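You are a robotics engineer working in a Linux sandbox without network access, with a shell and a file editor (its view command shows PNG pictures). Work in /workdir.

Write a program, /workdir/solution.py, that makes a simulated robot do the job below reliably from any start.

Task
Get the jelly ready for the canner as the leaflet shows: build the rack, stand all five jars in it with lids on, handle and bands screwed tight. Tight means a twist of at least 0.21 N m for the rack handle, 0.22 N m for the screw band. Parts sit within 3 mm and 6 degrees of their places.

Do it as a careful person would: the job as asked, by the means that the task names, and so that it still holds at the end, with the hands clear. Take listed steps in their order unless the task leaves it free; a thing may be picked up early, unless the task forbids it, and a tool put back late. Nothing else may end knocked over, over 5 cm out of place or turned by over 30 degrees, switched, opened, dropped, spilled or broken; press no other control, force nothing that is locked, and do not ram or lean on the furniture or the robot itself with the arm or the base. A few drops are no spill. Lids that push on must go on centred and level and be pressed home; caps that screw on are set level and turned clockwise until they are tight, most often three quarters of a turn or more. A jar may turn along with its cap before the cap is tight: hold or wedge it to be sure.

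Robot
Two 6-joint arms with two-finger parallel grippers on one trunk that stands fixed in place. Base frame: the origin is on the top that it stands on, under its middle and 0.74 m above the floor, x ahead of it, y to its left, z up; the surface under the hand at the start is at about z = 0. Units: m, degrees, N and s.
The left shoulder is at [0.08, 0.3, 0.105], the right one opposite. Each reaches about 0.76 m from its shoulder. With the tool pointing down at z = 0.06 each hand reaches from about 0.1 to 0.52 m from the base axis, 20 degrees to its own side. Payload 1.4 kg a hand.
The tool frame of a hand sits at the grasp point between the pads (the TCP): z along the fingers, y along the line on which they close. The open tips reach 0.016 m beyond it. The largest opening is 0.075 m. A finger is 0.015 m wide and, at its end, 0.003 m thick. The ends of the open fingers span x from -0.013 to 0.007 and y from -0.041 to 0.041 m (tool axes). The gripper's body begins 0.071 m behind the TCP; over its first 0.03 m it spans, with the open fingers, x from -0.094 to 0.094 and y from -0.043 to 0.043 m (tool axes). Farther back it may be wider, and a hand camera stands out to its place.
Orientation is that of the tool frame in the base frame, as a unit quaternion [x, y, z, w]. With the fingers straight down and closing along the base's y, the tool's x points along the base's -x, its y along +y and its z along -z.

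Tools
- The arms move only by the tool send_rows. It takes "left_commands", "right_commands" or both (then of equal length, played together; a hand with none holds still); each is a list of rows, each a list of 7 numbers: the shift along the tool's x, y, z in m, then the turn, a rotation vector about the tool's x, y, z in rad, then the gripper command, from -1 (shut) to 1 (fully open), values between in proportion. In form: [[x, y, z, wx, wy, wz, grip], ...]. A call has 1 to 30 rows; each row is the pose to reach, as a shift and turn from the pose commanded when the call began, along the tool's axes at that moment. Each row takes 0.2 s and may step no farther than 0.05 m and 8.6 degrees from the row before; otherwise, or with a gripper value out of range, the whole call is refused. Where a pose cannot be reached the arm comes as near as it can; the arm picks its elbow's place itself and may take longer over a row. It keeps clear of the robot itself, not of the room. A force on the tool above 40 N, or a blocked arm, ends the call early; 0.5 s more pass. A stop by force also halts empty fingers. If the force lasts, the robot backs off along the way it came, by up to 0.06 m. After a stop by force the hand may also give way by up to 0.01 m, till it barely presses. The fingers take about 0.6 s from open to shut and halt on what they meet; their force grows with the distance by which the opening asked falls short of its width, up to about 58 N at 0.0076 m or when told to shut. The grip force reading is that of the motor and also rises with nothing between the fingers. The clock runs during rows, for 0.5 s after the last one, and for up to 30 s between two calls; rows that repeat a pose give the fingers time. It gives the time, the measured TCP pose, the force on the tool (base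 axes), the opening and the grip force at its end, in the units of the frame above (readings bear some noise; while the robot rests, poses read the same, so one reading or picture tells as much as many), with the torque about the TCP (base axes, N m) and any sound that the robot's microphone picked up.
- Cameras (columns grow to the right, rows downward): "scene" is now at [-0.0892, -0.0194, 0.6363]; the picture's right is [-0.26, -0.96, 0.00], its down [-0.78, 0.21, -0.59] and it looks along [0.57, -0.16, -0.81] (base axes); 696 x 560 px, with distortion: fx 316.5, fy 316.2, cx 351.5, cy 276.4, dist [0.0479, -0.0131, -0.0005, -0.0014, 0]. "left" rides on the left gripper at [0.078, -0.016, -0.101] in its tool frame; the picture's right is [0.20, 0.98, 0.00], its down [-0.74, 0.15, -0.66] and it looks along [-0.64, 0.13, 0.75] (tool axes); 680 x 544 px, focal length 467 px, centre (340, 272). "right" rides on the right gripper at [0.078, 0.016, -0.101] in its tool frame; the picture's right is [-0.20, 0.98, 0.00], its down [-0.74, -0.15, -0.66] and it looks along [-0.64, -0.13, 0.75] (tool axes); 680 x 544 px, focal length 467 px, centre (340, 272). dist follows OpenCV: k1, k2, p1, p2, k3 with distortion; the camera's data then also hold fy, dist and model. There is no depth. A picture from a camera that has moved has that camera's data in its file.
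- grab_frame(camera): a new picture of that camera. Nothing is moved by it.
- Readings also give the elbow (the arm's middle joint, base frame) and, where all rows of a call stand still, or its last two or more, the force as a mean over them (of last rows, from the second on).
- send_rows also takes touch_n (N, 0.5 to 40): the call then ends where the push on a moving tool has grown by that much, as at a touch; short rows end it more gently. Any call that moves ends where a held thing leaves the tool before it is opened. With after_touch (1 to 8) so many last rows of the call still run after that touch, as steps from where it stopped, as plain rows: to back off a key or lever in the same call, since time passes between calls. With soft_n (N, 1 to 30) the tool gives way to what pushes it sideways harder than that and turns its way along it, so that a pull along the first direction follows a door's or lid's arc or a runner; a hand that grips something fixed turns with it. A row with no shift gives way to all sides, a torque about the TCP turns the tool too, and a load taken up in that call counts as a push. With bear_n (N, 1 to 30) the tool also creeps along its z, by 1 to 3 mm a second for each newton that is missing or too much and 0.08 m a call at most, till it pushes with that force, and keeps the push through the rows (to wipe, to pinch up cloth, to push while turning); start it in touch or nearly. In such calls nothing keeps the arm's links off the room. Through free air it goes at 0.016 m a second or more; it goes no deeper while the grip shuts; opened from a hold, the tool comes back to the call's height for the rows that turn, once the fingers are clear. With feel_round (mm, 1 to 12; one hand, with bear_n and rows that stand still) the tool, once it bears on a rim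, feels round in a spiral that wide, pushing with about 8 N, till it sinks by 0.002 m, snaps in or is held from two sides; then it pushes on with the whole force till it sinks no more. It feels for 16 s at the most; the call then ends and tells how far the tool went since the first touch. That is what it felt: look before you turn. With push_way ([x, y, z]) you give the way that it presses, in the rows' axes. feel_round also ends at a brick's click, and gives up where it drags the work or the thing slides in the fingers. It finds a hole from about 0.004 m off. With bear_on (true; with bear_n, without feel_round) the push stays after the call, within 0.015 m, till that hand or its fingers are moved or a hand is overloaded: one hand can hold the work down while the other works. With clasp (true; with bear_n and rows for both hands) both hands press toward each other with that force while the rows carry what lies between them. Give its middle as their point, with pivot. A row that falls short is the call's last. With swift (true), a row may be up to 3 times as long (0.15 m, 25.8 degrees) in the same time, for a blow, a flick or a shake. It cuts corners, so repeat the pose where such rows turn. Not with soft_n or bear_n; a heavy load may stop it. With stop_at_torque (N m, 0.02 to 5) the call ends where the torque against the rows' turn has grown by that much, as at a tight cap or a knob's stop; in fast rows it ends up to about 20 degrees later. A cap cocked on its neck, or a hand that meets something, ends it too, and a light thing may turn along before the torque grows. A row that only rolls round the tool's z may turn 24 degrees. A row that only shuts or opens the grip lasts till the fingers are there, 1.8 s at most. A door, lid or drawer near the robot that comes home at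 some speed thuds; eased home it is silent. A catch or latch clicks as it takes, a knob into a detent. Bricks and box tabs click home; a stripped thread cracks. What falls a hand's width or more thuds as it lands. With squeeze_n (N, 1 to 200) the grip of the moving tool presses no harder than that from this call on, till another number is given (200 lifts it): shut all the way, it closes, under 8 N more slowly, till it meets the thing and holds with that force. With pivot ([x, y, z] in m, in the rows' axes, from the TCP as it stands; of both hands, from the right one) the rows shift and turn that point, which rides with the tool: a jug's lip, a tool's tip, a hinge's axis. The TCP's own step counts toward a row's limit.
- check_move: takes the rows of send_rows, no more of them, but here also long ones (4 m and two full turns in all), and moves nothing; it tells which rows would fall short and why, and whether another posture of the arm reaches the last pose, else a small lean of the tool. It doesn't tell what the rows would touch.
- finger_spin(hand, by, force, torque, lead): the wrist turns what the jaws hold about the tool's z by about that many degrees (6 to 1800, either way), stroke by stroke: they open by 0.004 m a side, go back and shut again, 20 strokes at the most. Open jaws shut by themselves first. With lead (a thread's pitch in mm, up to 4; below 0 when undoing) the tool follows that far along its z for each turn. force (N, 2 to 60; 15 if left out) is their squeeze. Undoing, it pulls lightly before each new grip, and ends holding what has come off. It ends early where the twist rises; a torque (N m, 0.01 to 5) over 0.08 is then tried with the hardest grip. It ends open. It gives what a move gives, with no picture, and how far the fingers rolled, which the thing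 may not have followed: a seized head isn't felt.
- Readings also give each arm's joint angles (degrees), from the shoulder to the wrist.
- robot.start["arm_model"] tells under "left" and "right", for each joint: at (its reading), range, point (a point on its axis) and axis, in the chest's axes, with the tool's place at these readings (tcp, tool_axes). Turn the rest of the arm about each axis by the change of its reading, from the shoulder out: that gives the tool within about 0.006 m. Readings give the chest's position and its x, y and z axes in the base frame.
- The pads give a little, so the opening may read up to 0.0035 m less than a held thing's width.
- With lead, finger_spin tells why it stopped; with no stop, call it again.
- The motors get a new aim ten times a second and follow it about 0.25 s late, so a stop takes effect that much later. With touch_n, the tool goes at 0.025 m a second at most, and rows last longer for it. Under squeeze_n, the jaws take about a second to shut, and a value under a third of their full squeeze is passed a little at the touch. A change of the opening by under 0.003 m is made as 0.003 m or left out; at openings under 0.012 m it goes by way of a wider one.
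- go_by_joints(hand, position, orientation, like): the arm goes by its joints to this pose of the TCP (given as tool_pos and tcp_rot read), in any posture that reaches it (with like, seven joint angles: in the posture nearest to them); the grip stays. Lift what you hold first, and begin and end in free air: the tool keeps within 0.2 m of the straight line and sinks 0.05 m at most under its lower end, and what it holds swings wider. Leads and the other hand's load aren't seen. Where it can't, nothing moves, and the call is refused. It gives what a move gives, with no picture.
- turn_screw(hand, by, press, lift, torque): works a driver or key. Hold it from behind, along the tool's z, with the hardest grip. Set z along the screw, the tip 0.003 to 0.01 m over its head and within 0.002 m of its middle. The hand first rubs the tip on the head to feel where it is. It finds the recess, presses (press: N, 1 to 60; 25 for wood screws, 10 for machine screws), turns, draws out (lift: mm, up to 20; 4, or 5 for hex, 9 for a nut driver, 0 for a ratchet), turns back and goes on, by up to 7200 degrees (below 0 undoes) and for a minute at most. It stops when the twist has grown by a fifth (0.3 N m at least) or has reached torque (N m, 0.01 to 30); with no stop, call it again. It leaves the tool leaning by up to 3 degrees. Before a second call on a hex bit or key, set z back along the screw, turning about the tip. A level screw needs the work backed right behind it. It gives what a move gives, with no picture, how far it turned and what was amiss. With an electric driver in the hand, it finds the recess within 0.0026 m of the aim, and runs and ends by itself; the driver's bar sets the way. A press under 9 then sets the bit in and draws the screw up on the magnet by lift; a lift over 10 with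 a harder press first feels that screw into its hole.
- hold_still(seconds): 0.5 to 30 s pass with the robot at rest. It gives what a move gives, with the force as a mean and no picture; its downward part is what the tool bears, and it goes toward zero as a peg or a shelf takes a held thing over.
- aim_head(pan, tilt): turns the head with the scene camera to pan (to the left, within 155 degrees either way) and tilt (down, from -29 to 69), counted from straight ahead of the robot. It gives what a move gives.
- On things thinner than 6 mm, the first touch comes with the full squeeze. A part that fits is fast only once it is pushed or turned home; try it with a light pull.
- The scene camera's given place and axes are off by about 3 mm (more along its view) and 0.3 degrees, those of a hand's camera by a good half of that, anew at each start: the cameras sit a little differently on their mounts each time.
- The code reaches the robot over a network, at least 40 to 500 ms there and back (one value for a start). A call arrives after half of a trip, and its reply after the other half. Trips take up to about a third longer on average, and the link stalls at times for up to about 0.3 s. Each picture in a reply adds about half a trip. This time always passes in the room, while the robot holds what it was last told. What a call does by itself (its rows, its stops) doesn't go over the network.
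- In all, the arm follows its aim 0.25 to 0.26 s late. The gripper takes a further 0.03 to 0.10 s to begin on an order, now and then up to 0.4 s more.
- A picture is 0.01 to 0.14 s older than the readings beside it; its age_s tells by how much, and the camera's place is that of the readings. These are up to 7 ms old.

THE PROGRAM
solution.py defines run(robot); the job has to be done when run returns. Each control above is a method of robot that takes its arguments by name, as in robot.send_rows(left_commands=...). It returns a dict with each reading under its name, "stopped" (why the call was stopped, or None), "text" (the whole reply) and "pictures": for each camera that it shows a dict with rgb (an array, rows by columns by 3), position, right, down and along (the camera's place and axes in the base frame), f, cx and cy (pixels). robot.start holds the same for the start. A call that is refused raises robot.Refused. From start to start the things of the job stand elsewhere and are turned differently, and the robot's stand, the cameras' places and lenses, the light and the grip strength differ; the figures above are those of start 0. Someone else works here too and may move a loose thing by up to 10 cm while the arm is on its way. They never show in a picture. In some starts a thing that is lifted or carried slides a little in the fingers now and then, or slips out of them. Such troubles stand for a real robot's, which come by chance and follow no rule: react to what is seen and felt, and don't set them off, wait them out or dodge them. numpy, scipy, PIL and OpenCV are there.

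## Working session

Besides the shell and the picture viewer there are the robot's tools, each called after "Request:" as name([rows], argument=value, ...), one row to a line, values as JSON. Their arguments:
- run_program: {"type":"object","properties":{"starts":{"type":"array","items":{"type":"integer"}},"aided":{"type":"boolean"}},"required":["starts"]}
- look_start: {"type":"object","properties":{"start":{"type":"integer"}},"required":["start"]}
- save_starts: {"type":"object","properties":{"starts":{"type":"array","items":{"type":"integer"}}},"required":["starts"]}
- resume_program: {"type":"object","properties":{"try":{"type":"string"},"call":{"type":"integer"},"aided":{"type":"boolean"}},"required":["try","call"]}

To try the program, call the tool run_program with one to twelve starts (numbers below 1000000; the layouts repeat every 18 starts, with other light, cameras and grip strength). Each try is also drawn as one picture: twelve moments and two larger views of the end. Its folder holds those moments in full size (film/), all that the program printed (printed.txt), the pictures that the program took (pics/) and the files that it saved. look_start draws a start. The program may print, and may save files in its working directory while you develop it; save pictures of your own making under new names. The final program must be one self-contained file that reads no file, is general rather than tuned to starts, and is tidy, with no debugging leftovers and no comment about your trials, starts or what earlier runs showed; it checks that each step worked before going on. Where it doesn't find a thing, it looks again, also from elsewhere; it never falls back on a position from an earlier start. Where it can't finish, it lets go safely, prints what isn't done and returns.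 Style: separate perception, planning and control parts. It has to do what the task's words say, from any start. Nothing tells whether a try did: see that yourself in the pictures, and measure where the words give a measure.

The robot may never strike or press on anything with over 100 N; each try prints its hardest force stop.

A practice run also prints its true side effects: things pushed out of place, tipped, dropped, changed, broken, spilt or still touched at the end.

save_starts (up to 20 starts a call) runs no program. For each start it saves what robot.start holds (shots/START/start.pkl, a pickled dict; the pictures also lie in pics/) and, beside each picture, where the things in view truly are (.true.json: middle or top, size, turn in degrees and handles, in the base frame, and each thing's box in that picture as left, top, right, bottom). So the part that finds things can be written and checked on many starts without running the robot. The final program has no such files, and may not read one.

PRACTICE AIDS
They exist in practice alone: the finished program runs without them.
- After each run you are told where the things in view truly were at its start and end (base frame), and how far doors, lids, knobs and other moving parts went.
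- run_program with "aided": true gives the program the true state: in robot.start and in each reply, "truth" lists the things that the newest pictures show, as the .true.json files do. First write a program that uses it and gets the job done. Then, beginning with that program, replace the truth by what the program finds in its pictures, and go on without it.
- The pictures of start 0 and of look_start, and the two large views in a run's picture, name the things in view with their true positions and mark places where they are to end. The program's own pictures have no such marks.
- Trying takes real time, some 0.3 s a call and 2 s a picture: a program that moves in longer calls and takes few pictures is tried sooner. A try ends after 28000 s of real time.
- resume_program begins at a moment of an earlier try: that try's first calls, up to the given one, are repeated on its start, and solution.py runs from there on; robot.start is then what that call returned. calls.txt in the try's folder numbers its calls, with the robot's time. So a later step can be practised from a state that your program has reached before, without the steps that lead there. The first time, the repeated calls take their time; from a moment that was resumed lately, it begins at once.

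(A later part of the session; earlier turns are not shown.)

```bash
cd /workdir; cat dev/src/23_parts.py dev/src/26_close.py
```

```text
# ---------------------------------------------------------------------------
# The parts
# ---------------------------------------------------------------------------

LEANS = (-30, -20, -10, 0, 10, 20, 30, 40)
STEEP_LEANS = (-90, -75, -60, -52, -45, -38, 45, 52, 60, 75, 90)
CROSS_LEANS = (-120, -105, -90, -75, -60, 75, 90, 105, 120)
KNOB_LEANS = (-90, -75, -60, -10, 0, 10, 15, 20, 30, 40, 45, 52, 60, 75, 90)    # at which the knob doesn't hide the rod


@dataclass(frozen=True)
class Grip:
    """A way to hold a part between the pads."""

    height: float           # of the gripped spot over the part's foot
    width: float
    depth: float = 0.008    # how far beyond the TCP that spot lies
    squeeze: float = 25
    leans: tuple = LEANS    # angles in degrees that the hand may make with the part's axis
    play: float = 0.016     # how much wider the fingers open to pass it
    rescue: bool = False    # only for a part that has fallen

    @property
    def opening(self):
        return self.width + self.play


@dataclass(eq=False)
class Kind:
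    """What is known of a sort of part. Heights count from its foot."""

    name: str
    shape: Turned
    hull: list              # cylinders (radius, from, to) that enclose it
    marks: list             # spots (colour, point, size) by which it shows from afar
    least: tuple            # how well those marks and its outline have to show
    rests: list             # poses in which it may lie on a level top
    seat: float             # height of its foot in the finished rack
    entry: float            # height of its foot where it begins to go into that seat
    grips: list             # the first is the one by which it is put there
    count: int = 1
    paint: Paint = None     # for finding it however it has fallen
    falls: tuple = ()       # further poses in which it may lie once it has been dropped
    slack: float = 0.0003   # how far off its seat's axis it may be as it goes in
    folds: int = 36         # turns about its z that leave it the same
    weight: float = 0.1
    tilt: float = 1.0       # how far it may be tipped on its way
    seat_leans: tuple = (-30, 40)    # how far the hand may lean, in degrees, and still see it go in
    fussy: float = 1.5      # how much a lean counts against a grasp there


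def lying(middle, height, headings, slope=0.0):
    """Poses on the side, with the point `middle` of the axis over the origin at that height."""
    return [pose(rot(UP * np.radians(angle)) @ rot((0, np.pi / 2 - slope, 0)), height * UP) @ pose(place=-middle * UP)
            for angle in headings]


RINGS = [0.0658 * heading(0.4 * np.pi * k) for k in range(5)]
STUD_TOP, PUCK_TOP, KNOB, BAND_ON_JAR = 0.053, 0.017, 0.099, 0.0513
BAND_SECTION = np.array([(22.4, 0), (24.6, 0), (24.6, 13.5), (17.1, 13.5)]) / 1000
JAR_BODY = [(0, 3.4), (23.2, 3.4), (23.2, 40.6), (17.45, 47.7)]
JELLY = [(0, 4), (23, 4), (23, 40), (17.5, 48), (17.5, 51)]
JAR_RIMS = [(23.2, 3.4), (23.2, 40.6), (26, 2.2)]
JAR_WALLS = [[(23.2, 3.4), (23.2, 40.6)], [(26, 1), (26, 40.6)], [(23.2, 40.6), (17.45, 47.7)]]
LIDDED_JAR = Turned(JAR_BODY + [(17.45, 62), (22, 62), (22, 63.3), (0, 63.3)],
                    JAR_RIMS + [(22, 62), (22, 63.3), (8, 63.3)], JAR_WALLS)
BELLY_GRIPS = [Grip(height, 0.052, 0.008, 40, LEANS + STEEP_LEANS, 0.014, True) for height in (0.033, 0.018)]
PLATE = Turned([(0, 0), (30, 0), (30, 6), (0, 6)], [(104, 6)])

SPACER = Kind(
    'spacer', Turned([(4.35, 0), (10, 0), (10, 26), (4.35, 26)],
                     [(9.3, 26), (5.05, 26), (10, 0.75), (5.05, 0)], [[(10, 1), (10, 25)]]),
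    hull=[(0.01, 0, 0.026)], marks=[('steel', z * UP, 0.005) for z in (0.007, 0.019)], least=(0.25, 0.45),
    rests=[pose()] + lying(0.013, 0.01, range(0, 180, 20)), seat=0.006, entry=STUD_TOP,
    grips=[Grip(0.019, 0.02, squeeze=20, leans=LEANS + STEEP_LEANS)])
DIVIDER = Kind(
    'divider', Wheel(([(4.6, 0), (13, 0), (13, 14), (4.6, 14)], [(12.3, 14), (4.6, 14)], [[(13, 3), (13, 13)]]),
                     [middle + 0.0019 * UP for middle in RINGS], 0.02945, 0.0016),
    hull=[(0.097, 0, 0.0035), (0.013, 0, 0.014)],
    marks=[('steel', middle + 0.0295 * out, 0.002) for middle in RINGS for out in ring(8)[0]], least=(0.025, 0.42),
    rests=[pose(rot(UP * np.radians(angle))) for angle in range(0, 72, 4)], seat=0.032, entry=STUD_TOP, folds=5,
    grips=[Grip(0.009, 0.025, 0.0115, 40)], weight=0.5)
HANDLE = Kind(
    'handle', Wheel(([(0, 0), (8.3, 0), (9, 0.7), (9, 11.3), (5, 15.3), (5, 86.3), (11, 86.3), (14.4, 87.7),
                      (15.8, 91.1), (15.8, 106.9), (14.4, 110.3), (11, 111.7), (0, 111.7)], [(9, 0.7), (9, 11.3)],
                     [[(9, 0.7), (9, 11.3)], [(5, 15.3), (5, 86.3)], [(15.8, 91.1), (15.8, 106.9)]]),
                    [0.0911 * UP, 0.1069 * UP], 0.011, 0.0048),
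    hull=[(0.009, 0, 0.086), (0.016, 0.086, 0.112)],
    marks=[('knob', KNOB * UP, 0.008)] + [('steel', z * UP, 0.003) for z in np.arange(0.005, 0.08, 0.014)],
    least=(0.08, 0.52), rests=[pose()] + lying(KNOB, 0.0165, range(0, 360, 6), 0.078), seat=0.046, entry=STUD_TOP,
    grips=[Grip(KNOB, 0.0316, 0.003, 40, KNOB_LEANS)]
    + [Grip(height, 0.01, 0.011, 40, CROSS_LEANS, 0.012) for height in (0.055, 0.03)],
    weight=0.5, seat_leans=(-60, 20),
    paint=Paint(knob=[(0, 86.3), (11, 86.3), (15.8, 91.1), (15.8, 106.9), (11, 111.7), (0, 111.7)]))
JAR = Kind(
    'jar', Turned(JAR_BODY + [(17.45, 53.6), (0, 53.6)], JAR_RIMS + [(17.45, 53.6), (20.8, 61), (17.6, 61)], JAR_WALLS),
    hull=[(0.026, 0, 0.047), (0.022, 0.047, 0.062)],
    marks=[('jelly', 0.012 * UP, 0.012)] + [('red', z * UP, 0.012) for z in (0.005, 0.025, 0.05)], least=(0.25, 0.25),
    rests=[pose()], falls=lying(0.031, 0.026, range(0, 360, 20)), seat=0.006, entry=0.036, count=5, slack=0.0007,
    grips=[Grip(0.055, 0.042, 0.0095, leans=LEANS + STEEP_LEANS), *BELLY_GRIPS],
    weight=1.3, tilt=0.2, paint=Paint(red=JELLY + [(0, 53)]))
LID = Kind(
    'lid', Turned([(0, -2), (16.5, -2), (16.5, 0), (22, 0), (22, 1.3), (0, 1.3)],
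                  [(22, 1.3), (22, 0), (8, 1.3), (16.5, -2)]),
    hull=[(0.022, 0, 0.002)], marks=[('steel', 0.014 * out, 0.009) for out in ring(8)[0]], least=(0.1, 0.6),
    rests=[pose(place=0.011 * UP)], falls=[pose(rot((0, angle, 0)), 0.002 * UP) for angle in (0, np.pi)],
    seat=0.068, entry=0.07, count=5, slack=0.0004, seat_leans=(-10, 40), fussy=3,
    grips=[Grip(0.0005, 0.044, 0.0122, 8), Grip(0.0005, 0.044, 0.0132, 3, (170, 180, 190), rescue=True)],
    paint=Paint(steel=[(0, 0), (22, 0), (22, 1.3), (0, 1.3)]))
BAND = Kind(
    'band', Turned([(22.4, 0), (24.6, 0), (24.5, 12.8), (23.85, 13.5), (17.1, 13.5), (17.1, 12.5), (22.4, 12.5)],
                   [(23.85, 13.5), (17.1, 13.5), (24.6, 0.1), (24.25, 2.35), (22.4, 0)], [[(24.55, 3), (24.55, 12)]]),
    hull=[(0.0246, 0, 0.0135)], marks=[('gold', 0.021 * out + 0.012 * UP, 0.004) for out in ring(10)[0]],
    least=(0.08, 0.45), rests=[pose()], seat=0.062, entry=0.0693, count=5, seat_leans=(-20, 40), fussy=6,
    paint=Paint(gold=[(17.1, 12.5), (22.4, 12.5), (22.4, 0), (24.6, 0), (24.6, 13.5), (17.1, 13.5)]),
    falls=[pose(rot((0, np.pi, 0)), 0.0135 * UP)] + lying(0.00675, 0.0246, range(0, 360, 20)),
    grips=[Grip(0.008, 0.0495, 0.009, leans=LEANS + (-135, -120, -90, -60, -45, 45, 60, 90, 120, 135))])
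SEALED_JAR = replace(
    JAR, name='sealed jar',
    shape=Turned(JAR_BODY + [(17.45, 51.3), (24.6, 51.3), (24.5, 64.1), (23.85, 64.8), (0, 64.8)],
                 JAR_RIMS + [(23.85, 64.8), (17.1, 64.8), (24.6, 51.4), (24.25, 53.65)],
                 JAR_WALLS + [[(24.55, 54.3), (24.55, 63.3)]]),
    hull=[(0.026, 0, 0.065)], marks=[('red', z * UP, 0.012) for z in (0.008, 0.03)] + [('gold', 0.058 * UP, 0.012)],
    least=(0.1, 0.25), grips=[Grip(BAND_ON_JAR + 0.008, 0.0495, 0.009, 60, LEANS + STEEP_LEANS), *BELLY_GRIPS],
    weight=1.4, tilt=0.3, paint=Paint(red=JELLY, gold=[(18, 51.3), (24.6, 51.3), (24.6, 64.8), (17.1, 64.8)]))
GLASS_GRIP = Grip(0.016, 0.052, 0.004, 60, play=0.023)
PASSING_GRIP = replace(LID.grips[0], depth=0.008)    # by which a hand takes a lid over from the other
KINDS = (SPACER, DIVIDER, HANDLE, JAR, LID, BAND)    # in the leaflet's order
UNSEEN_IN_RACK = (SPACER, DIVIDER, LID)              # that show in their place only from close by


def hull_points(kind, frame):
    return apply(frame, np.vstack([ring(int(8 + 500 * radius))[0] * radius + z * UP for radius, low, high in kind.hull
                                   for z in np.linspace(low, high, int((high - low) / 0.012) + 2)]))


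@dataclass(eq=False)
class Part:
    kind: Kind
    frame: np.ndarray
    sure: bool = False        # seen from close by, or set down by a hand
    doubtful: bool = False    # to be looked at from several sides before it is believed
    misses: int = 0           # how often the fingers have failed to grip it

    @property
    def middle(self):
        return apply(self.frame, self.kind.hull[-1][2] / 2 * UP)

    @property
    def upright(self):
        return abs(self.frame[2, 2]) > 0.7

    def near(self, others, reach):
        return any(distance(self.middle, other.middle) < reach for other in others)

    def columns(self):
        """The room that it takes, as columns for a map of heights."""
        slope = np.hypot(*self.frame[:2, 2])
        ends = [(apply(self.frame, [low * UP, high * UP]), radius) for radius, low, high in self.kind.hull]
        return [(axis, radius, axis[:, 2].max() + radius * slope) for axis, radius in ends]


# ---------------------------------------------------------------------------
# Perception: close looks with a hand's camera
# ---------------------------------------------------------------------------

GOOD_FIT = 0.42
RACK_ON_PLATE = pose(rot(UP * 0.1 * np.pi), -PLATE_TOP * UP)    # the leaflet has a ring between two spokes of holes
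STANDING = np.array([0.003, 0.003, 0.002, 0.012, 0.012, 0.02])
TUMBLED = np.array([0.005, 0.005, 0.004, 0.12, 0.12, 0.12])
LID_SPREAD = np.array([0.002, 0.002, 0.001, 0.03, 0.03, 0.001])


def levelled(frame, height=None):
    """The frame stood upright, at its own height or the one given."""
    up = frame[:3, 2] * np.sign(frame[2, 2])
    place = frame[:3, 3] if height is None else frame[:3, 3] * (1, 1, 0) + height * UP
    return pose(rot(np.cross(up, UP)) @ frame[:3, :3], place)


def swung(frame):
    """The frame, and the same turned by up to a tenth of a turn either way."""
    return [frame @ pose(rot(UP * angle)) for angle in sorted(np.linspace(-0.6, 0.6, 13), key=abs)]


def hide_part(view, part, spare=0.0):
    """Masks a part, but for the openings in it."""
    out = ring(20)[0]
    if part.kind is BAND and not spare:
        for ways in zip(out, np.roll(out, 1, 0)):
            view.hide(apply(part.frame, [way * radius + z * UP for way in ways for radius, z in BAND_SECTION]), 2)
        return
    for radius, low, high in part.kind.hull if part.kind is not DIVIDER else part.kind.hull[1:]:
        view.hide(apply(part.frame, np.vstack([out * (radius + spare) + z * UP for z in (low, high + spare)])))


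def hide_nearer(view, parts, point):
    for part in parts:
        if distance(part.middle, view.eye) < distance(point, view.eye) - 0.02:
            hide_part(view, part, 0.001)


def attitudes(view, world, part):
    """A part in every way that it may stand or lie, on the same line of sight. From afar these look alike."""
    kind, axis = part.kind, part.frame[:3, 2]
    if kind in (DIVIDER, HANDLE):
        return [part.frame]
    poses = []
    for rest in world.rests(kind):
        way = rest[:3, 2] * (-1 if kind is SPACER and rest[:3, 2] @ axis < 0 else 1)
        turn = Rotation.align_vectors([way], [axis])[0].as_matrix() @ part.frame[:3, :3]
        middle = view.on_level(view.project(part.middle), Part(kind, rest).middle[2] + world.ground(part.middle))
        poses.append(pose(turn, middle - kind.hull[-1][2] / 2 * way))
    return poses


def handle_poses(view, world, handle):
    """A lying handle swung a little about its knob, with either end on whatever may be under it."""
    seen, axis = apply(handle.frame, KNOB * UP), handle.frame[:3, 2]
    for swing, below_knob in itertools.product((0, -0.1, 0.1, -0.22, 0.22), world.grounds(seen)):
        knob = view.on_level(view.project(seen), below_knob + 0.0165)
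        foot = knob * (1, 1, 0) - KNOB * heading(bearing(axis) + swing)
        for below_foot in world.grounds(foot):
            way = unit(knob - foot - (below_foot + 0.009) * UP)
            yield pose(rot(np.cross(axis, way)) @ handle.frame[:3, :3], knob - KNOB * way)


def resting_poses(view, world, part):
    """How a part that is about there may rest. A jar or a band may stand aslant over a mat's edge."""
    radius, point = part.kind.hull[0][0], part.frame[:3, 3]
    if part.kind is HANDLE and abs(part.frame[2, 2]) < 0.2:
        return [part.frame, *handle_poses(view, world, part)]
    if part.kind is DIVIDER:
        return swung(part.frame)
    if part.frame[2, 2] < 0.7 or part.kind not in (JAR, BAND) or abs(world.inside_mat(point)) > radius + 0.012:
        return [part.frame]
    inward = unit([world.inside_mat(point + 0.001 * axis) - world.inside_mat(point) for axis in np.eye(3)])
    turn = levelled(part.frame)[:3, :3]
    return [part.frame] + [pose(rot(slope * np.cross(inward, UP)) @ turn, point * (1, 1, 0) + height * UP)
                           for slope, height in ((0, 0), (0, MAT_TOP), (0.17, 0.004), (0.28, 0.0065))]


def leaning(part):
    """A part tipped a little in every direction, as when it has come to rest on something."""
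    return [pose(rot(0.22 * way), part.middle + 0.003 * UP) @ shifted(part.frame, -part.middle) for way in ring(6)[0]]


def locate(view, world, part, search):
    """The pose of a part that lies within `search` of where it is thought to, or None."""
    hide_nearer(view, [other for other in world.loose + world.racked() if other is not part], part.middle)
    kind, spread = part.kind, (search / 2, search / 2, 0.003, 0.04, 0.04, 0.15)
    frame, fit = fit_outline(view, kind.shape, resting_poses(view, world, part), spread, search)
    if kind is HANDLE:
        again = fit_outline(view, kind.shape, resting_poses(view, world, Part(HANDLE, frame)), spread, search / 2)
        frame, fit = max((frame, fit), again, key=second)
    if kind is SPACER or kind is LID and kind in world.upset:
        other, other_fit = fit_outline(view, kind.shape, attitudes(view, world, part), spread, search)
        frame, fit = (other, other_fit) if other_fit > fit + 0.03 else (frame, fit)
    if fit < GOOD_FIT + 0.1:
        other, other_fit = fit_outline(view, kind.shape, leaning(part), (0.01, 0.01, 0.006, 0.1, 0.1, 0.15), search)
        frame, fit = (other, other_fit) if other_fit > GOOD_FIT + 0.1 else (frame, fit)
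    note('locate', kind.name, fit=fit, at=frame, moved=gap(part.frame, frame), truth=(kind, frame))  #dev
    if kind is LID and fit < GOOD_FIT and world.place_under(part) is not None:
        frame, fit = part.frame, GOOD_FIT
    by_paint = part.sure and kind.paint and fit > 0.25 and kind.paint.share([view], frame) > 0.5
    if fit < GOOD_FIT and not by_paint or kind is LID and shows_jelly(view, frame[:3, 3]):
        return None
    return levelled(frame) if abs(frame[2, 2]) > 0.998 else frame


def locate_in_hand(view, tool, cargo, grip):
    """The cargo's pose in tool axes, or None. Between flat pads it can slide and swivel."""
    pads = apply(cargo.frame, grip.height * UP)
    for angles, search, enough in (((0, -0.08, 0.08), 0.005, 0.6), ((-0.18, 0.18, -0.3, 0.3, 0), 0.012, GOOD_FIT)):
        guesses = [tool @ pose(rot((0, angle, 0)), pads) @ shifted(cargo.frame, -pads) for angle in angles]
        if cargo.kind is DIVIDER:
            guesses += swung(tool @ cargo.frame)
        frame, fit = fit_outline(view, cargo.kind.shape, guesses, (0.6 * search, 0.001, 0.6 * search, 0.03, 0.08, 0.03),
                                 search, tool[:3, :3])
        note('in hand', cargo.kind.name, fit=fit, moved=gap(cargo.frame, inverse(tool) @ frame))  #dev
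        if fit > enough * (0.75 if cargo.kind is DIVIDER else 1):
            return inverse(tool) @ frame
    return None


def locate_rack(view, world, wide=False):
    """The rack's pose by the holes in its plate, else by the outlines of its parts, or None."""
    if sighting := sight_plate(view, world.rack[:3, 3]):
        rack = view.frame @ sighting[0] @ RACK_ON_PLATE
        rack = rack @ fifths(rack, world.rack)
        note('plate', n=sighting[1], moved=gap(world.rack, rack))  #dev
    else:
        parts = [(part.kind.shape, inverse(world.rack) @ part.frame) for part in world.racked()]
        guesses = swung(world.rack) if wide else [world.rack]
        rack, fit = fit_outline(view, Group([(PLATE, pose())] + parts), guesses, STANDING, 0.015 if wide else 0.008)
        note('rack', fit=fit, moved=gap(world.rack, rack))  #dev
        if fit < (1 if wide else 0.7) * GOOD_FIT:
            return None
    world.rack = levelled(rack, 0)
    return rack


def locate_racked(view, world, shape, frame, place):
    """The pose of something that stands about there in a place of the rack, or None."""
    hide_nearer(view, world.racked(place), frame[:3, 3])
    found, fit = fit_outline(view, shape, swung(frame) if shape is DIVIDER.shape else [frame], STANDING, 0.007)
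    if shape is LID.shape:
        found, fit = fit_outline(view, shape, [found, frame], (0.004, 0.004, 0.002, 0.08, 0.08, 0.001), 0.015)
    note('racked', fit=fit, moved=gap(frame, found))  #dev
    return found if fit > GOOD_FIT else None


def locate_seat(view, world, kind, place):
    """The pose that a part is to take in the rack, as this picture shows it, or None."""
    if kind not in (LID, BAND):
        rack = locate_rack(view, world)
        return None if rack is None else rack @ world.seat(kind, place)
    shape = JAR.shape if kind is LID else LIDDED_JAR
    if (jar := locate_racked(view, world, shape, world.rack @ world.placed[JAR, place], place)) is None:
        return None
    world.placed[JAR, place] = levelled(inverse(world.rack) @ jar, JAR.seat)
    seat = jar @ pose(place=(LID.seat - JAR.seat) * UP)
    if kind is BAND:
        lid, fit = fit_outline(view, LID.shape, [seat], LID_SPREAD, 0.007)
        note('lid', fit=fit, moved=gap(seat, lid), truth=(LID, lid), truth2=(JAR, jar))  #dev
        seat = shifted(lid if fit > GOOD_FIT else seat, (BAND.seat - LID.seat) * UP)
    return seat


def measure_seated(view, world, kind, place):
    """How far a part in the rack is off its place, as a shift and a turn, or None. Notes how it stands."""
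    if kind not in (LID, BAND):
        locate_rack(view, world)
    if (found := locate_racked(view, world, kind.shape, world.rack @ world.placed[kind, place], place)) is None:
        return None
    found = inverse(world.rack) @ found
    if kind is DIVIDER:
        found = found @ fifths(found, np.eye(4))
    world.placed[kind, place] = found if kind is LID else levelled(found, kind.seat)
    return gap(world.seat(kind, place), found)


def sits_well(kind, off):
    """Judges what `measure_seated` gives. What was felt to slide home sits well even if it doesn't show."""
    if off is None:
        return kind in (SPACER, JAR, SEALED_JAR)
    askew = np.hypot(off[3], off[4]) > 0.05 or kind is DIVIDER and abs(off[5]) > 0.06
    home = np.hypot(off[0], off[1]) < 0.006 and off[2] < (0.0065 if kind is BAND else 0.005)
    return kind is HANDLE or home and not askew


def shows_jelly(view, middle):
    """Whether a jar's mouth is open, by the colour round its middle."""
    red, green, _ = np.median(sample(view.rgb.astype(np.float32), view.project(middle + 0.008 * ring(12)[0])), 0)
    return red > 1.8 * green


def shows_amiss(view, world, kind, place):
    """Whether this picture shows that a part in the rack doesn't sit well."""
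    if (off := measure_seated(view, world, kind, place)) is None:
        return kind is LID
    note('beneath', off=off)  #dev
    return not sits_well(kind, off)


def hangs_on(view, world, band, place):
    """Whether the jar of a place has come along with its band, which has been raised to this pose."""
    standing = world.rack @ world.placed[JAR, place]
    hanging = pose(standing[:3, :3], band[:3, 3] - (BAND_ON_JAR + 0.002) * UP)
    hide_nearer(view, world.racked(place), standing[:3, 3])
    fits = [fit_outline(view, LIDDED_JAR, [frame], (0.0015, 0.0015, 0.001, 0.012, 0.012, 0.02), 0.004)[1]
            for frame in (standing, hanging)]
    lid_left = fit_outline(view, LID.shape, [levelled(world.rack @ world.placed[LID, place])], LID_SPREAD, 0.005)[1]
    note('hangs', fits=np.array(fits), lid=lid_left, truth=(JAR, standing))  #dev
    return lid_left < 0.52 and fits[1] > fits[0] - 0.08


def locate_carried(view, carrier, part):
    """The pose of a part that another hand holds about where it is thought to, or else that very pose."""
    for finger in finger_slices(carrier.width):
        view.hide(apply(carrier.tool, finger[:3].reshape(-1, 3)), 6)
    found, fit = fit_outline(view, part.kind.shape, [part.frame], (0.004, 0.004, 0.004, 0.02, 0.02, 0.02), 0.012)
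    note('carried', fit=fit, moved=gap(part.frame, found))  #dev
    return found if fit > GOOD_FIT else part.frame
```

```bash
cd /workdir; cat dev/src/27_fallen.py dev/src/30_room.py
```

```text
# ---------------------------------------------------------------------------
# Perception: a part that may lie anyhow, from several sides
# ---------------------------------------------------------------------------

def colour_spots(views, paint, middle):
    """The points near a middle round which the views agree best in showing a paint's colours."""
    cell, across = 0.004, np.arange(-0.15, 0.15, 0.004)
    grid = np.stack(np.meshgrid(across + middle[0], across + middle[1], np.arange(0.002, 0.125, cell)), -1)
    votes = 0
    for view in views:
        pixels = view.project(grid.reshape(len(grid), -1, 3))
        votes += view.shows(pixels) * (sample(sum(map(view.shares.get, paint.patches)), pixels) - 0.55)
    density = gaussian_filter(np.maximum(votes.reshape(grid.shape[:3]) - 0.45, 0), 0.012 / cell, mode='constant')
    peaks = (density == maximum_filter(density, 11)) & (density > max(0.01, 0.25 * density.max()))
    return grid[peaks][np.argsort(-density[peaks])[:3]]


def by_colour(views, paint, spot):
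    """Where, near a spot, the middle of a paint has to be for it to cover most of its colours in the views."""
    turns, middles = Rotation.random(600, CHANCE), spot + CHANCE.normal(0, 0.012, (600, 3))
    for scatter in np.geomspace(1, 0.08, 10):
        matrices = turns.as_matrix()
        filled, matched = sum(paint.cover(view, matrices, middles - matrices @ paint.middle) for view in views)
        ranks = np.argsort(0.45 * filled - matched)[np.arange(600) % int(15 + 90 * scatter)]
        turns = Rotation.from_rotvec(CHANCE.normal(0, 0.45 * scatter, (600, 3))) * turns[ranks]
        middles = middles[ranks] + CHANCE.normal(0, 0.008 * scatter, (600, 3))
    return middles.mean(0) if np.linalg.norm(middles.mean(0) - spot) < 0.04 else spot


def rim_spots(views, middle):
    """The points near a middle round which the views agree best in showing the rim of a grey lid."""
    across, heights = np.arange(-0.17, 0.17, 0.001), np.arange(0.003, 0.08, 0.004)
    grid = np.stack(np.meshgrid(across + middle[0], across + middle[1], heights), -1).transpose(2, 0, 1, 3)
    offsets = np.add.outer(1j * np.arange(-26, 27), np.arange(-26, 27))
    rim = np.exp(-((np.abs(offsets) - 22) / 1.5) ** 2 - 2j * np.angle(offsets))
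    votes, grey = np.zeros(grid.shape[:3], complex), np.zeros(grid.shape[:3])
    for view, (level, plan) in itertools.product(views, enumerate(grid)):
        pixels = view.project(plan)
        down, right = np.gradient(np.log(sample(view.rgb, pixels) + np.float32(30)), axis=(0, 1))
        slopes, shown = np.sum((right + 1j * down) ** 2, -1), view.shows(pixels)
        votes[level] += shown * slopes / (np.abs(slopes) + (EDGE_LEVEL / 2) ** 2)
        grey[level] += shown * (sample(view.shares['steel'], pixels) - 0.5)
    score = fftconvolve(votes, rim[None], 'same').real * (gaussian_filter(grey, (0, 8, 8)) > 0.1)
    peaks = (score == maximum_filter(score, (11, 21, 21))) & (score > max(60, 0.4 * score.max()))
    note('rims', scores=np.sort(score[peaks])[::-1][:5] if peaks.any() else np.zeros(1))  #dev
    return grid[peaks][np.argsort(-score[peaks])[:5]]


def all_attitudes(kind, spot):
    """Poses of a part in which its paint's middle is at a spot, and in which it doesn't reach far into the table."""
    arm = np.linalg.norm(hull_points(kind, pose(place=-kind.paint.middle)), axis=1).max()
    heights = np.linspace(1, -1, int(12 * (arm / 0.009) ** 2))
    turns = [rot(UP * 2.4 * k) @ rot((0, np.arccos(height), 0)) for k, height in enumerate(heights)]
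    frames = [pose(turn, spot - turn @ kind.paint.middle) for turn in turns]
    return [frame for frame in frames if hull_points(kind, frame)[:, 2].min() > -0.012]


def hunches(views, world, kind, middle):
    """Sets of poses that a part near a middle may have. A jar has most likely fallen into an open place."""
    for place in world.open_places(kind) if kind in (JAR, SEALED_JAR) and world.in_rack(middle) else ():
        if kind.paint.share(views, seat := world.rack @ world.seat(kind, place)) > 0.18:
            yield [seat]
    spots = (rim_spots(views, middle) if kind is LID
             else (by_colour(views, kind.paint, spot) for spot in colour_spots(views, kind.paint, middle)))
    yield from filter(None, (all_attitudes(kind, spot) for spot in spots))


def by_edges(views, kind, frames):
    """The pose, near one of these, that the views bear out best."""
    def merit(frame):
        sunk = max(-0.004 - hull_points(kind, frame)[:, 2].min(), 0)
        return support(views, kind.shape, frame, reaches[-1] / 2) + 0.3 * kind.paint.share(views, frame) - 10 * sunk

    for keep, reaches in ((20, (9, 6)), (8, (6, 5, 4)), (3, (5, 4, 3)), (1, (4, 3, 3))):
        frames = [settle_outline(views, kind.shape, frame, frame, TUMBLED, reaches) for frame in frames]
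        frames = sorted(frames, key=merit, reverse=True)[:keep]
        middle = pose(place=kind.shape.middle)
        frames += [frame @ middle @ nudge(CHANCE.normal(0, 0.6 * TUMBLED)) @ inverse(middle)
                   for frame in frames for _ in range(50 // keep)]
    return frames[0]


def overlaps(part, other):
    """Whether two parts would have to be inside each other."""
    inner = apply(part.frame, np.linspace(0.2, 0.8, 7)[:, None] * part.kind.hull[-1][2] * UP)
    inner = apply(inverse(other.frame), inner)
    return any(np.any((np.hypot(*inner.T[:2]) < radius) & (inner[:, 2] > low) & (inner[:, 2] < high))
               for radius, low, high in other.kind.hull)


def find_fallen(views, world, kind, middle):
    """A part that lies near a middle in any attitude and is none of the known ones, or None."""
    known = [part for part in world.loose + world.racked() if (part.kind.paint or kind is LID) and not part.doubtful]
    alike = [part for part in known if kind is LID or part.kind.paint.hues & kind.paint.hues]
    masked = [view.copy() for view in views]
    for view, other in itertools.product(masked, alike):
        hide_part(view, other, 0.002)
    for view in masked if kind is LID else ():
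        world.hide_leaflet(view)
    for frames in hunches(masked, world, kind, middle):
        spot, clear = apply(frames[0], kind.paint.middle), [view.copy() for view in views]
        for view in clear:
            hide_nearer(view, known, spot)
        upright = pose(place=spot - kind.paint.middle)
        clear = sorted(clear, key=lambda view: len(trace(view, kind.shape, upright)[0]))[-5:]
        part = Part(kind, by_edges(clear, kind, frames), sure=True)
        fit, share = support(clear, kind.shape, part.frame, 2), kind.paint.share(clear, part.frame)
        note('fallen', kind.name, spot=1e3 * spot, at=part.frame, fit=fit, share=share, over=any(overlaps(part, other) for other in alike), truth=(kind, part.frame))  #dev
        convincing = fit > 0.45 and fit * share > (0.52 if kind is LID else 0.18)
        if convincing and not any(overlaps(part, other) for other in alike if other.kind is not DIVIDER):
            return part
    return None


# ---------------------------------------------------------------------------
# Planning: free space and routes through it
# ---------------------------------------------------------------------------

def box_points(low, high, step=0.009):
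    """Points on the faces of a box."""
    ticks = [np.linspace(a, b, int(abs(b - a) / step) + 2) for a, b in zip(low, high)]
    points = np.stack(np.meshgrid(*ticks), -1).reshape(-1, 3)
    return points[np.any((points == low) | (points == high), axis=1)]


def tube_points(a, b, radius, step=0.02):
    """Points on the wall of a tube from a to b."""
    middles, ways = along_line(a, b, int(np.linalg.norm(np.subtract(b, a)) / step) + 2)
    across = np.linalg.svd(ways[:1])[2][1:]
    return (middles[:, None] + radius * ring(10)[0][:, :2] @ across).reshape(-1, 3)


@cache
def hand_points(side, width):
    """Points on the hand's skin, in tool axes."""
    pieces = [box_points(PALM.min(0), PALM.max(0), 0.012),
              apply(camera_mount(side), box_points((-0.0115, -0.0115, -0.023), (0.0115, 0.0115, 0))),
              tube_points((0.08, 0, -0.11), (-0.02, 0, -0.114), 0.007, 0.012),
              tube_points((-0.044, 0, -0.086), (-0.044, 0, -0.2), 0.031),
              tube_points((-0.08, 0, -0.086), (-0.08, 0, -0.11), 0.018)]
    for z in np.linspace(0.0155, -0.066, 16):
        low, high, thick = (np.interp(-z, -FINGER_LEVELS[:, 0], FINGER_LEVELS[:, k]) for k in (1, 2, 3))
        for y in (width / 2, width / 2 + thick):
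            line = np.linspace((low, y, z), (high, y, z), int((high - low) / 0.008) + 2)
            pieces += [line, line * (1, -1, 1)]
    return np.vstack(pieces)


COLUMN = tube_points((0, 0, 0), (0, 0, 0.14), 0.055)
UPPER_ARM = tube_points((0.02, 0, 0.09), (0.02, 0, 0.39), 0.05)
FOREARM = np.vstack([tube_points((0.06, 0, 0.425), (0.28, 0, 0.429), 0.04),
                     tube_points((0.02, -0.05, 0.369), (0.02, 0.05, 0.369), 0.05)])
WRIST = np.vstack([tube_points((0.24, 0, 0.355), (0.37, 0, 0.355), 0.034),
                   tube_points((0.265, -0.045, 0.429), (0.265, 0.045, 0.429), 0.036)])

LEEWAYS = np.array([0.026, 0.02, 0.015, 0])    # that count like the margins of a room
CHANCE = np.random.default_rng(0)
LEVERS = np.array([0.35, 0.35, 0.3, 0.22, 0.2, 0.1])    # m that the hand moves for a radian of each joint
REACH_MARKS = np.array([(0, 0, 0.02), (0.1, 0, -0.1), (-0.1, 0.05, -0.06), (-0.1, -0.05, -0.06)])


def travel(a, b):
    """How far the hand's outermost corners move from one pose to another."""
    return np.linalg.norm(apply(a, REACH_MARKS) - apply(b, REACH_MARKS), axis=1).max()


def backed(tool, back, up=0.0):
    return shifted(tool, up * UP - back * tool[:3, 2])


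@cache
def palm_points(side):
    """Points on the hand behind its fingers, in tool axes."""
    points = hand_points(side, 0.056)
    return points[points[:, 2] < -0.045][::2]


def box_distance(points, low, high):
    return np.linalg.norm(points - np.clip(points, low, high), axis=1).min()


def leeway(side, read):
    """How much nearer to the arms' feet and upper arms a hand could at best come before the robot halts it."""
    links = link_frames(side, read)
    points = np.vstack([apply(links[5] @ pose(TOOL_DOWN, HOME_TCP), palm_points(side)), apply(links[3], WRIST)])
    uppers = apply(inverse(links[1]), points) - (0.02, 0, 0), points - BASES[opposite(side)]
    return min(*(box_distance(upper, (0, 0, 0.1), (0, 0, 0.37)) - 0.045 for upper in uppers),
               *(box_distance(points - base, (0, -0.05, 0), (0, 0.05, 0.07)) - 0.052 for base in BASES.values()))


class Room:
    """The height of whatever stands on each spot of the table, with everything grown by several margins."""

    MARGINS = (0.014, 0.008, 0.003, 0.0)
    CELL = 0.002
    CORNER = np.array([-0.5, -0.9])
    SHAPE = np.array([900, 650])

    def __init__(self, columns, bodies=None):
        """A column is a ground outline, a radius round that and a height. Bodies are points on the other arm."""
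        self.bodies = None if bodies is None else cKDTree(bodies)
        self.tops = np.empty((len(self.MARGINS), *self.SHAPE), np.float32)
        for top, margin in zip(self.tops, self.MARGINS):
            top[:] = 0.3 * margin
            for outline, radius, height in sorted(columns, key=lambda column: column[2]):
                cells = np.round((np.reshape(outline, (-1, 3))[:, :2] - self.CORNER) / self.CELL * 8).astype(np.int32)
                level = height + margin * (1 if height > 0.02 else 0.3)
                cv2.fillConvexPoly(top, cells, level, shift=3)
                cv2.polylines(top, [cells[np.r_[:len(cells), 0]]], False, level,
                              max(1, round(2 * (radius + margin) / self.CELL)), shift=3)

    def cells(self, points):
        cells = ((points[..., :2] - self.CORNER) / self.CELL + 0.5).astype(int)
        return np.clip(cells[..., 1], 0, self.SHAPE[0] - 1), np.clip(cells[..., 0], 0, self.SHAPE[1] - 1)

    def clearance(self, points, level):
        """How far each point is from anything that stands higher than this level."""
        free = cv2.distanceTransform((self.tops[-1] < level + 1e-3).view(np.uint8), cv2.DIST_L2, 5)
        return free[self.cells(points)] * self.CELL

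    def crowding(self, points):
        """How many of the margins these points break."""
        rows, columns = self.cells(points)
        broken = int(np.sum(np.any(points[:, 2] <= self.tops[:, rows, columns], axis=1)))
        if self.bodies is not None and broken < len(self.MARGINS):
            nearest = self.bodies.query(points[::2], distance_upper_bound=0.03)[0].min()
            broken = max(broken, int(np.sum(nearest < np.add(self.MARGINS, 0.008))))
        return broken


class Mover:
    """An arm with a certain opening and cargo (a part in tool axes), for asking where it may be."""

    def __init__(self, model, width, cargo=None, looking=False):
        """If it is looking, the line from its camera to the fingers has to be free, too."""
        self.model, self.side, self.cargo = model, model.side, cargo
        self.points = hand_points(self.side, round(width, 3))
        if looking:
            self.points = np.vstack([self.points, np.linspace(model.mount[:3, 3], (0, 0, 0.03), 21)[1:13]])
        if cargo:
            self.points = np.vstack([self.points, hull_points(cargo.kind, cargo.frame)])

    def body(self, tool, q):
        links = self.model.links(q)
        return np.vstack([apply(tool, self.points), apply(links[2], FOREARM), apply(links[3], WRIST)])

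    def crowding(self, tool, room, margin=0.03):
        """How many of the room's margins the arm breaks in this pose, and its joints; infinitely many out of reach."""
        if (q := self.model.joints(tool, margin)) is None:
            return np.inf, None
        broken = room.crowding(self.body(tool, q))
        if broken < len(room.MARGINS) and min(distance(tool[:3, 3], base) for base in BASES.values()) < 0.28:
            broken = max(broken, int(np.sum(leeway(self.side, q - self.model.offset) < LEEWAYS)))
        return broken, q

    def cleared(self, tool, room):
        """This pose, or the first one above it that is free if the arm seems to touch something there."""
        poses = (backed(tool, 0, rise) for rise in np.arange(0, 0.06, 0.01))
        return next((raised for raised in poses if self.crowding(raised, room, -0.1)[0] < len(room.MARGINS)), tool)

    def route(self, start, goal, room):
        """A free way between two poses, as wide of things as may be: the joints at its corners, or None."""
        out = self.cleared(start, room)
        ends = [(end, *self.crowding(end, room, -0.1)) for end in (out, goal)]
        if any(q is None for _, _, q in ends):
            return None
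        lowest = min(start[2, 3], goal[2, 3], 0.08) - 0.012
        steepest = self.cargo and max(map(self.tilt, (start, goal)))

        def fits(q):
            tool = self.model.tool(q)
            if tool[2, 3] < lowest or self.cargo and self.tilt(tool) > steepest + sway * self.cargo.kind.tilt:
                return False
            crowding, solved = self.crowding(tool, room, -0.1)
            allowed = max(usual, *(min(tight, 3) - int(travel(tool, end) / 0.03) for end, tight, _ in ends))
            return crowding <= allowed and abs(solved[0] - q[0]) < 0.01 and self.wrist_radius(tool) > 0.04

        limits = JOINT_LOW + self.model.offset + 0.05, JOINT_HIGH + self.model.offset - 0.05
        for usual, sway, tries in ((0, 1, 200), (0, 2.5, 200), (1, 2.5, 250), (2, 3, 1200)):
            if corners := find_way(ends[0][2], ends[1][2], limits, fits, tries):
                rise = [self.crowding(start, room, -0.1)[1]] if out[2, 3] > start[2, 3] else []
                return rise + straighten(corners, fits)
        return None

    def tilt(self, tool):
        return np.arccos(np.clip((tool @ self.cargo.frame)[2, 2], -1, 1))

    def wrist_radius(self, tool):
        return distance(apply(tool, WRIST_CENTRE), BASES[self.side])


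def span(a, b):
    """About how far the hand moves between two joint positions."""
    return np.linalg.norm((b - a) * LEVERS, axis=-1)


def steps(a, b):
    return np.linspace(a, b, int(span(a, b) / 0.008) + 2)[1:]


def is_free(a, b, fits):
    """Whether every step of a straight move fits, trying steps that lie far apart first."""
    path = steps(a, b)
    return all(fits(path[k]) for k in sorted(range(len(path) - 1), key=lambda k: -((k + 1) & ~k)))


def find_way(start, goal, limits, fits, tries):
    """Grows a tree of free straight moves from either end, toward random aims and each other, till they meet."""
    if is_free(start, goal, fits):
        return [start, goal]
    trees = [[start]], [[goal]]
    for count in range(tries):
        aim = np.clip(start + (goal - start) * CHANCE.uniform(-0.2, 1.2, 6) + CHANCE.normal(0, 0.3, 6), *limits)
        chains = {}
        for end in (count % 2, 1 - count % 2):
            chain = trees[end][span(np.array([chain[-1] for chain in trees[end]]), aim).argmin()]
            if reached := list(itertools.takewhile(fits, steps(chain[-1], aim))):
                trees[end].extend(chain + [q] for q in reached[::-4])
                chain = chain + reached[-1:]
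            chains[end], aim = chain, chain[-1]
        if span(chains[0][-1], chains[1][-1]) < 1e-6:
            return chains[0] + chains[1][-2::-1]
    return None


def straighten(corners, fits):
    """Shortens a way by going, from either end in turn, straight to the farthest point that can be reached."""
    for _ in range(4 if len(corners) > 2 else 0):
        points = [corners[0], *itertools.chain(*(steps(a, b)[::-3][::-1] for a, b in zip(corners, corners[1:])))]
        reached = [0]
        while (here := reached[-1]) < len(points) - 1:
            farther = range(len(points) - 1, here + 1, -1)
            reached.append(next((k for k in farther if is_free(points[here], points[k], fits)), here + 1))
        corners = [points[k] for k in reached[::-1]]
    return corners
```

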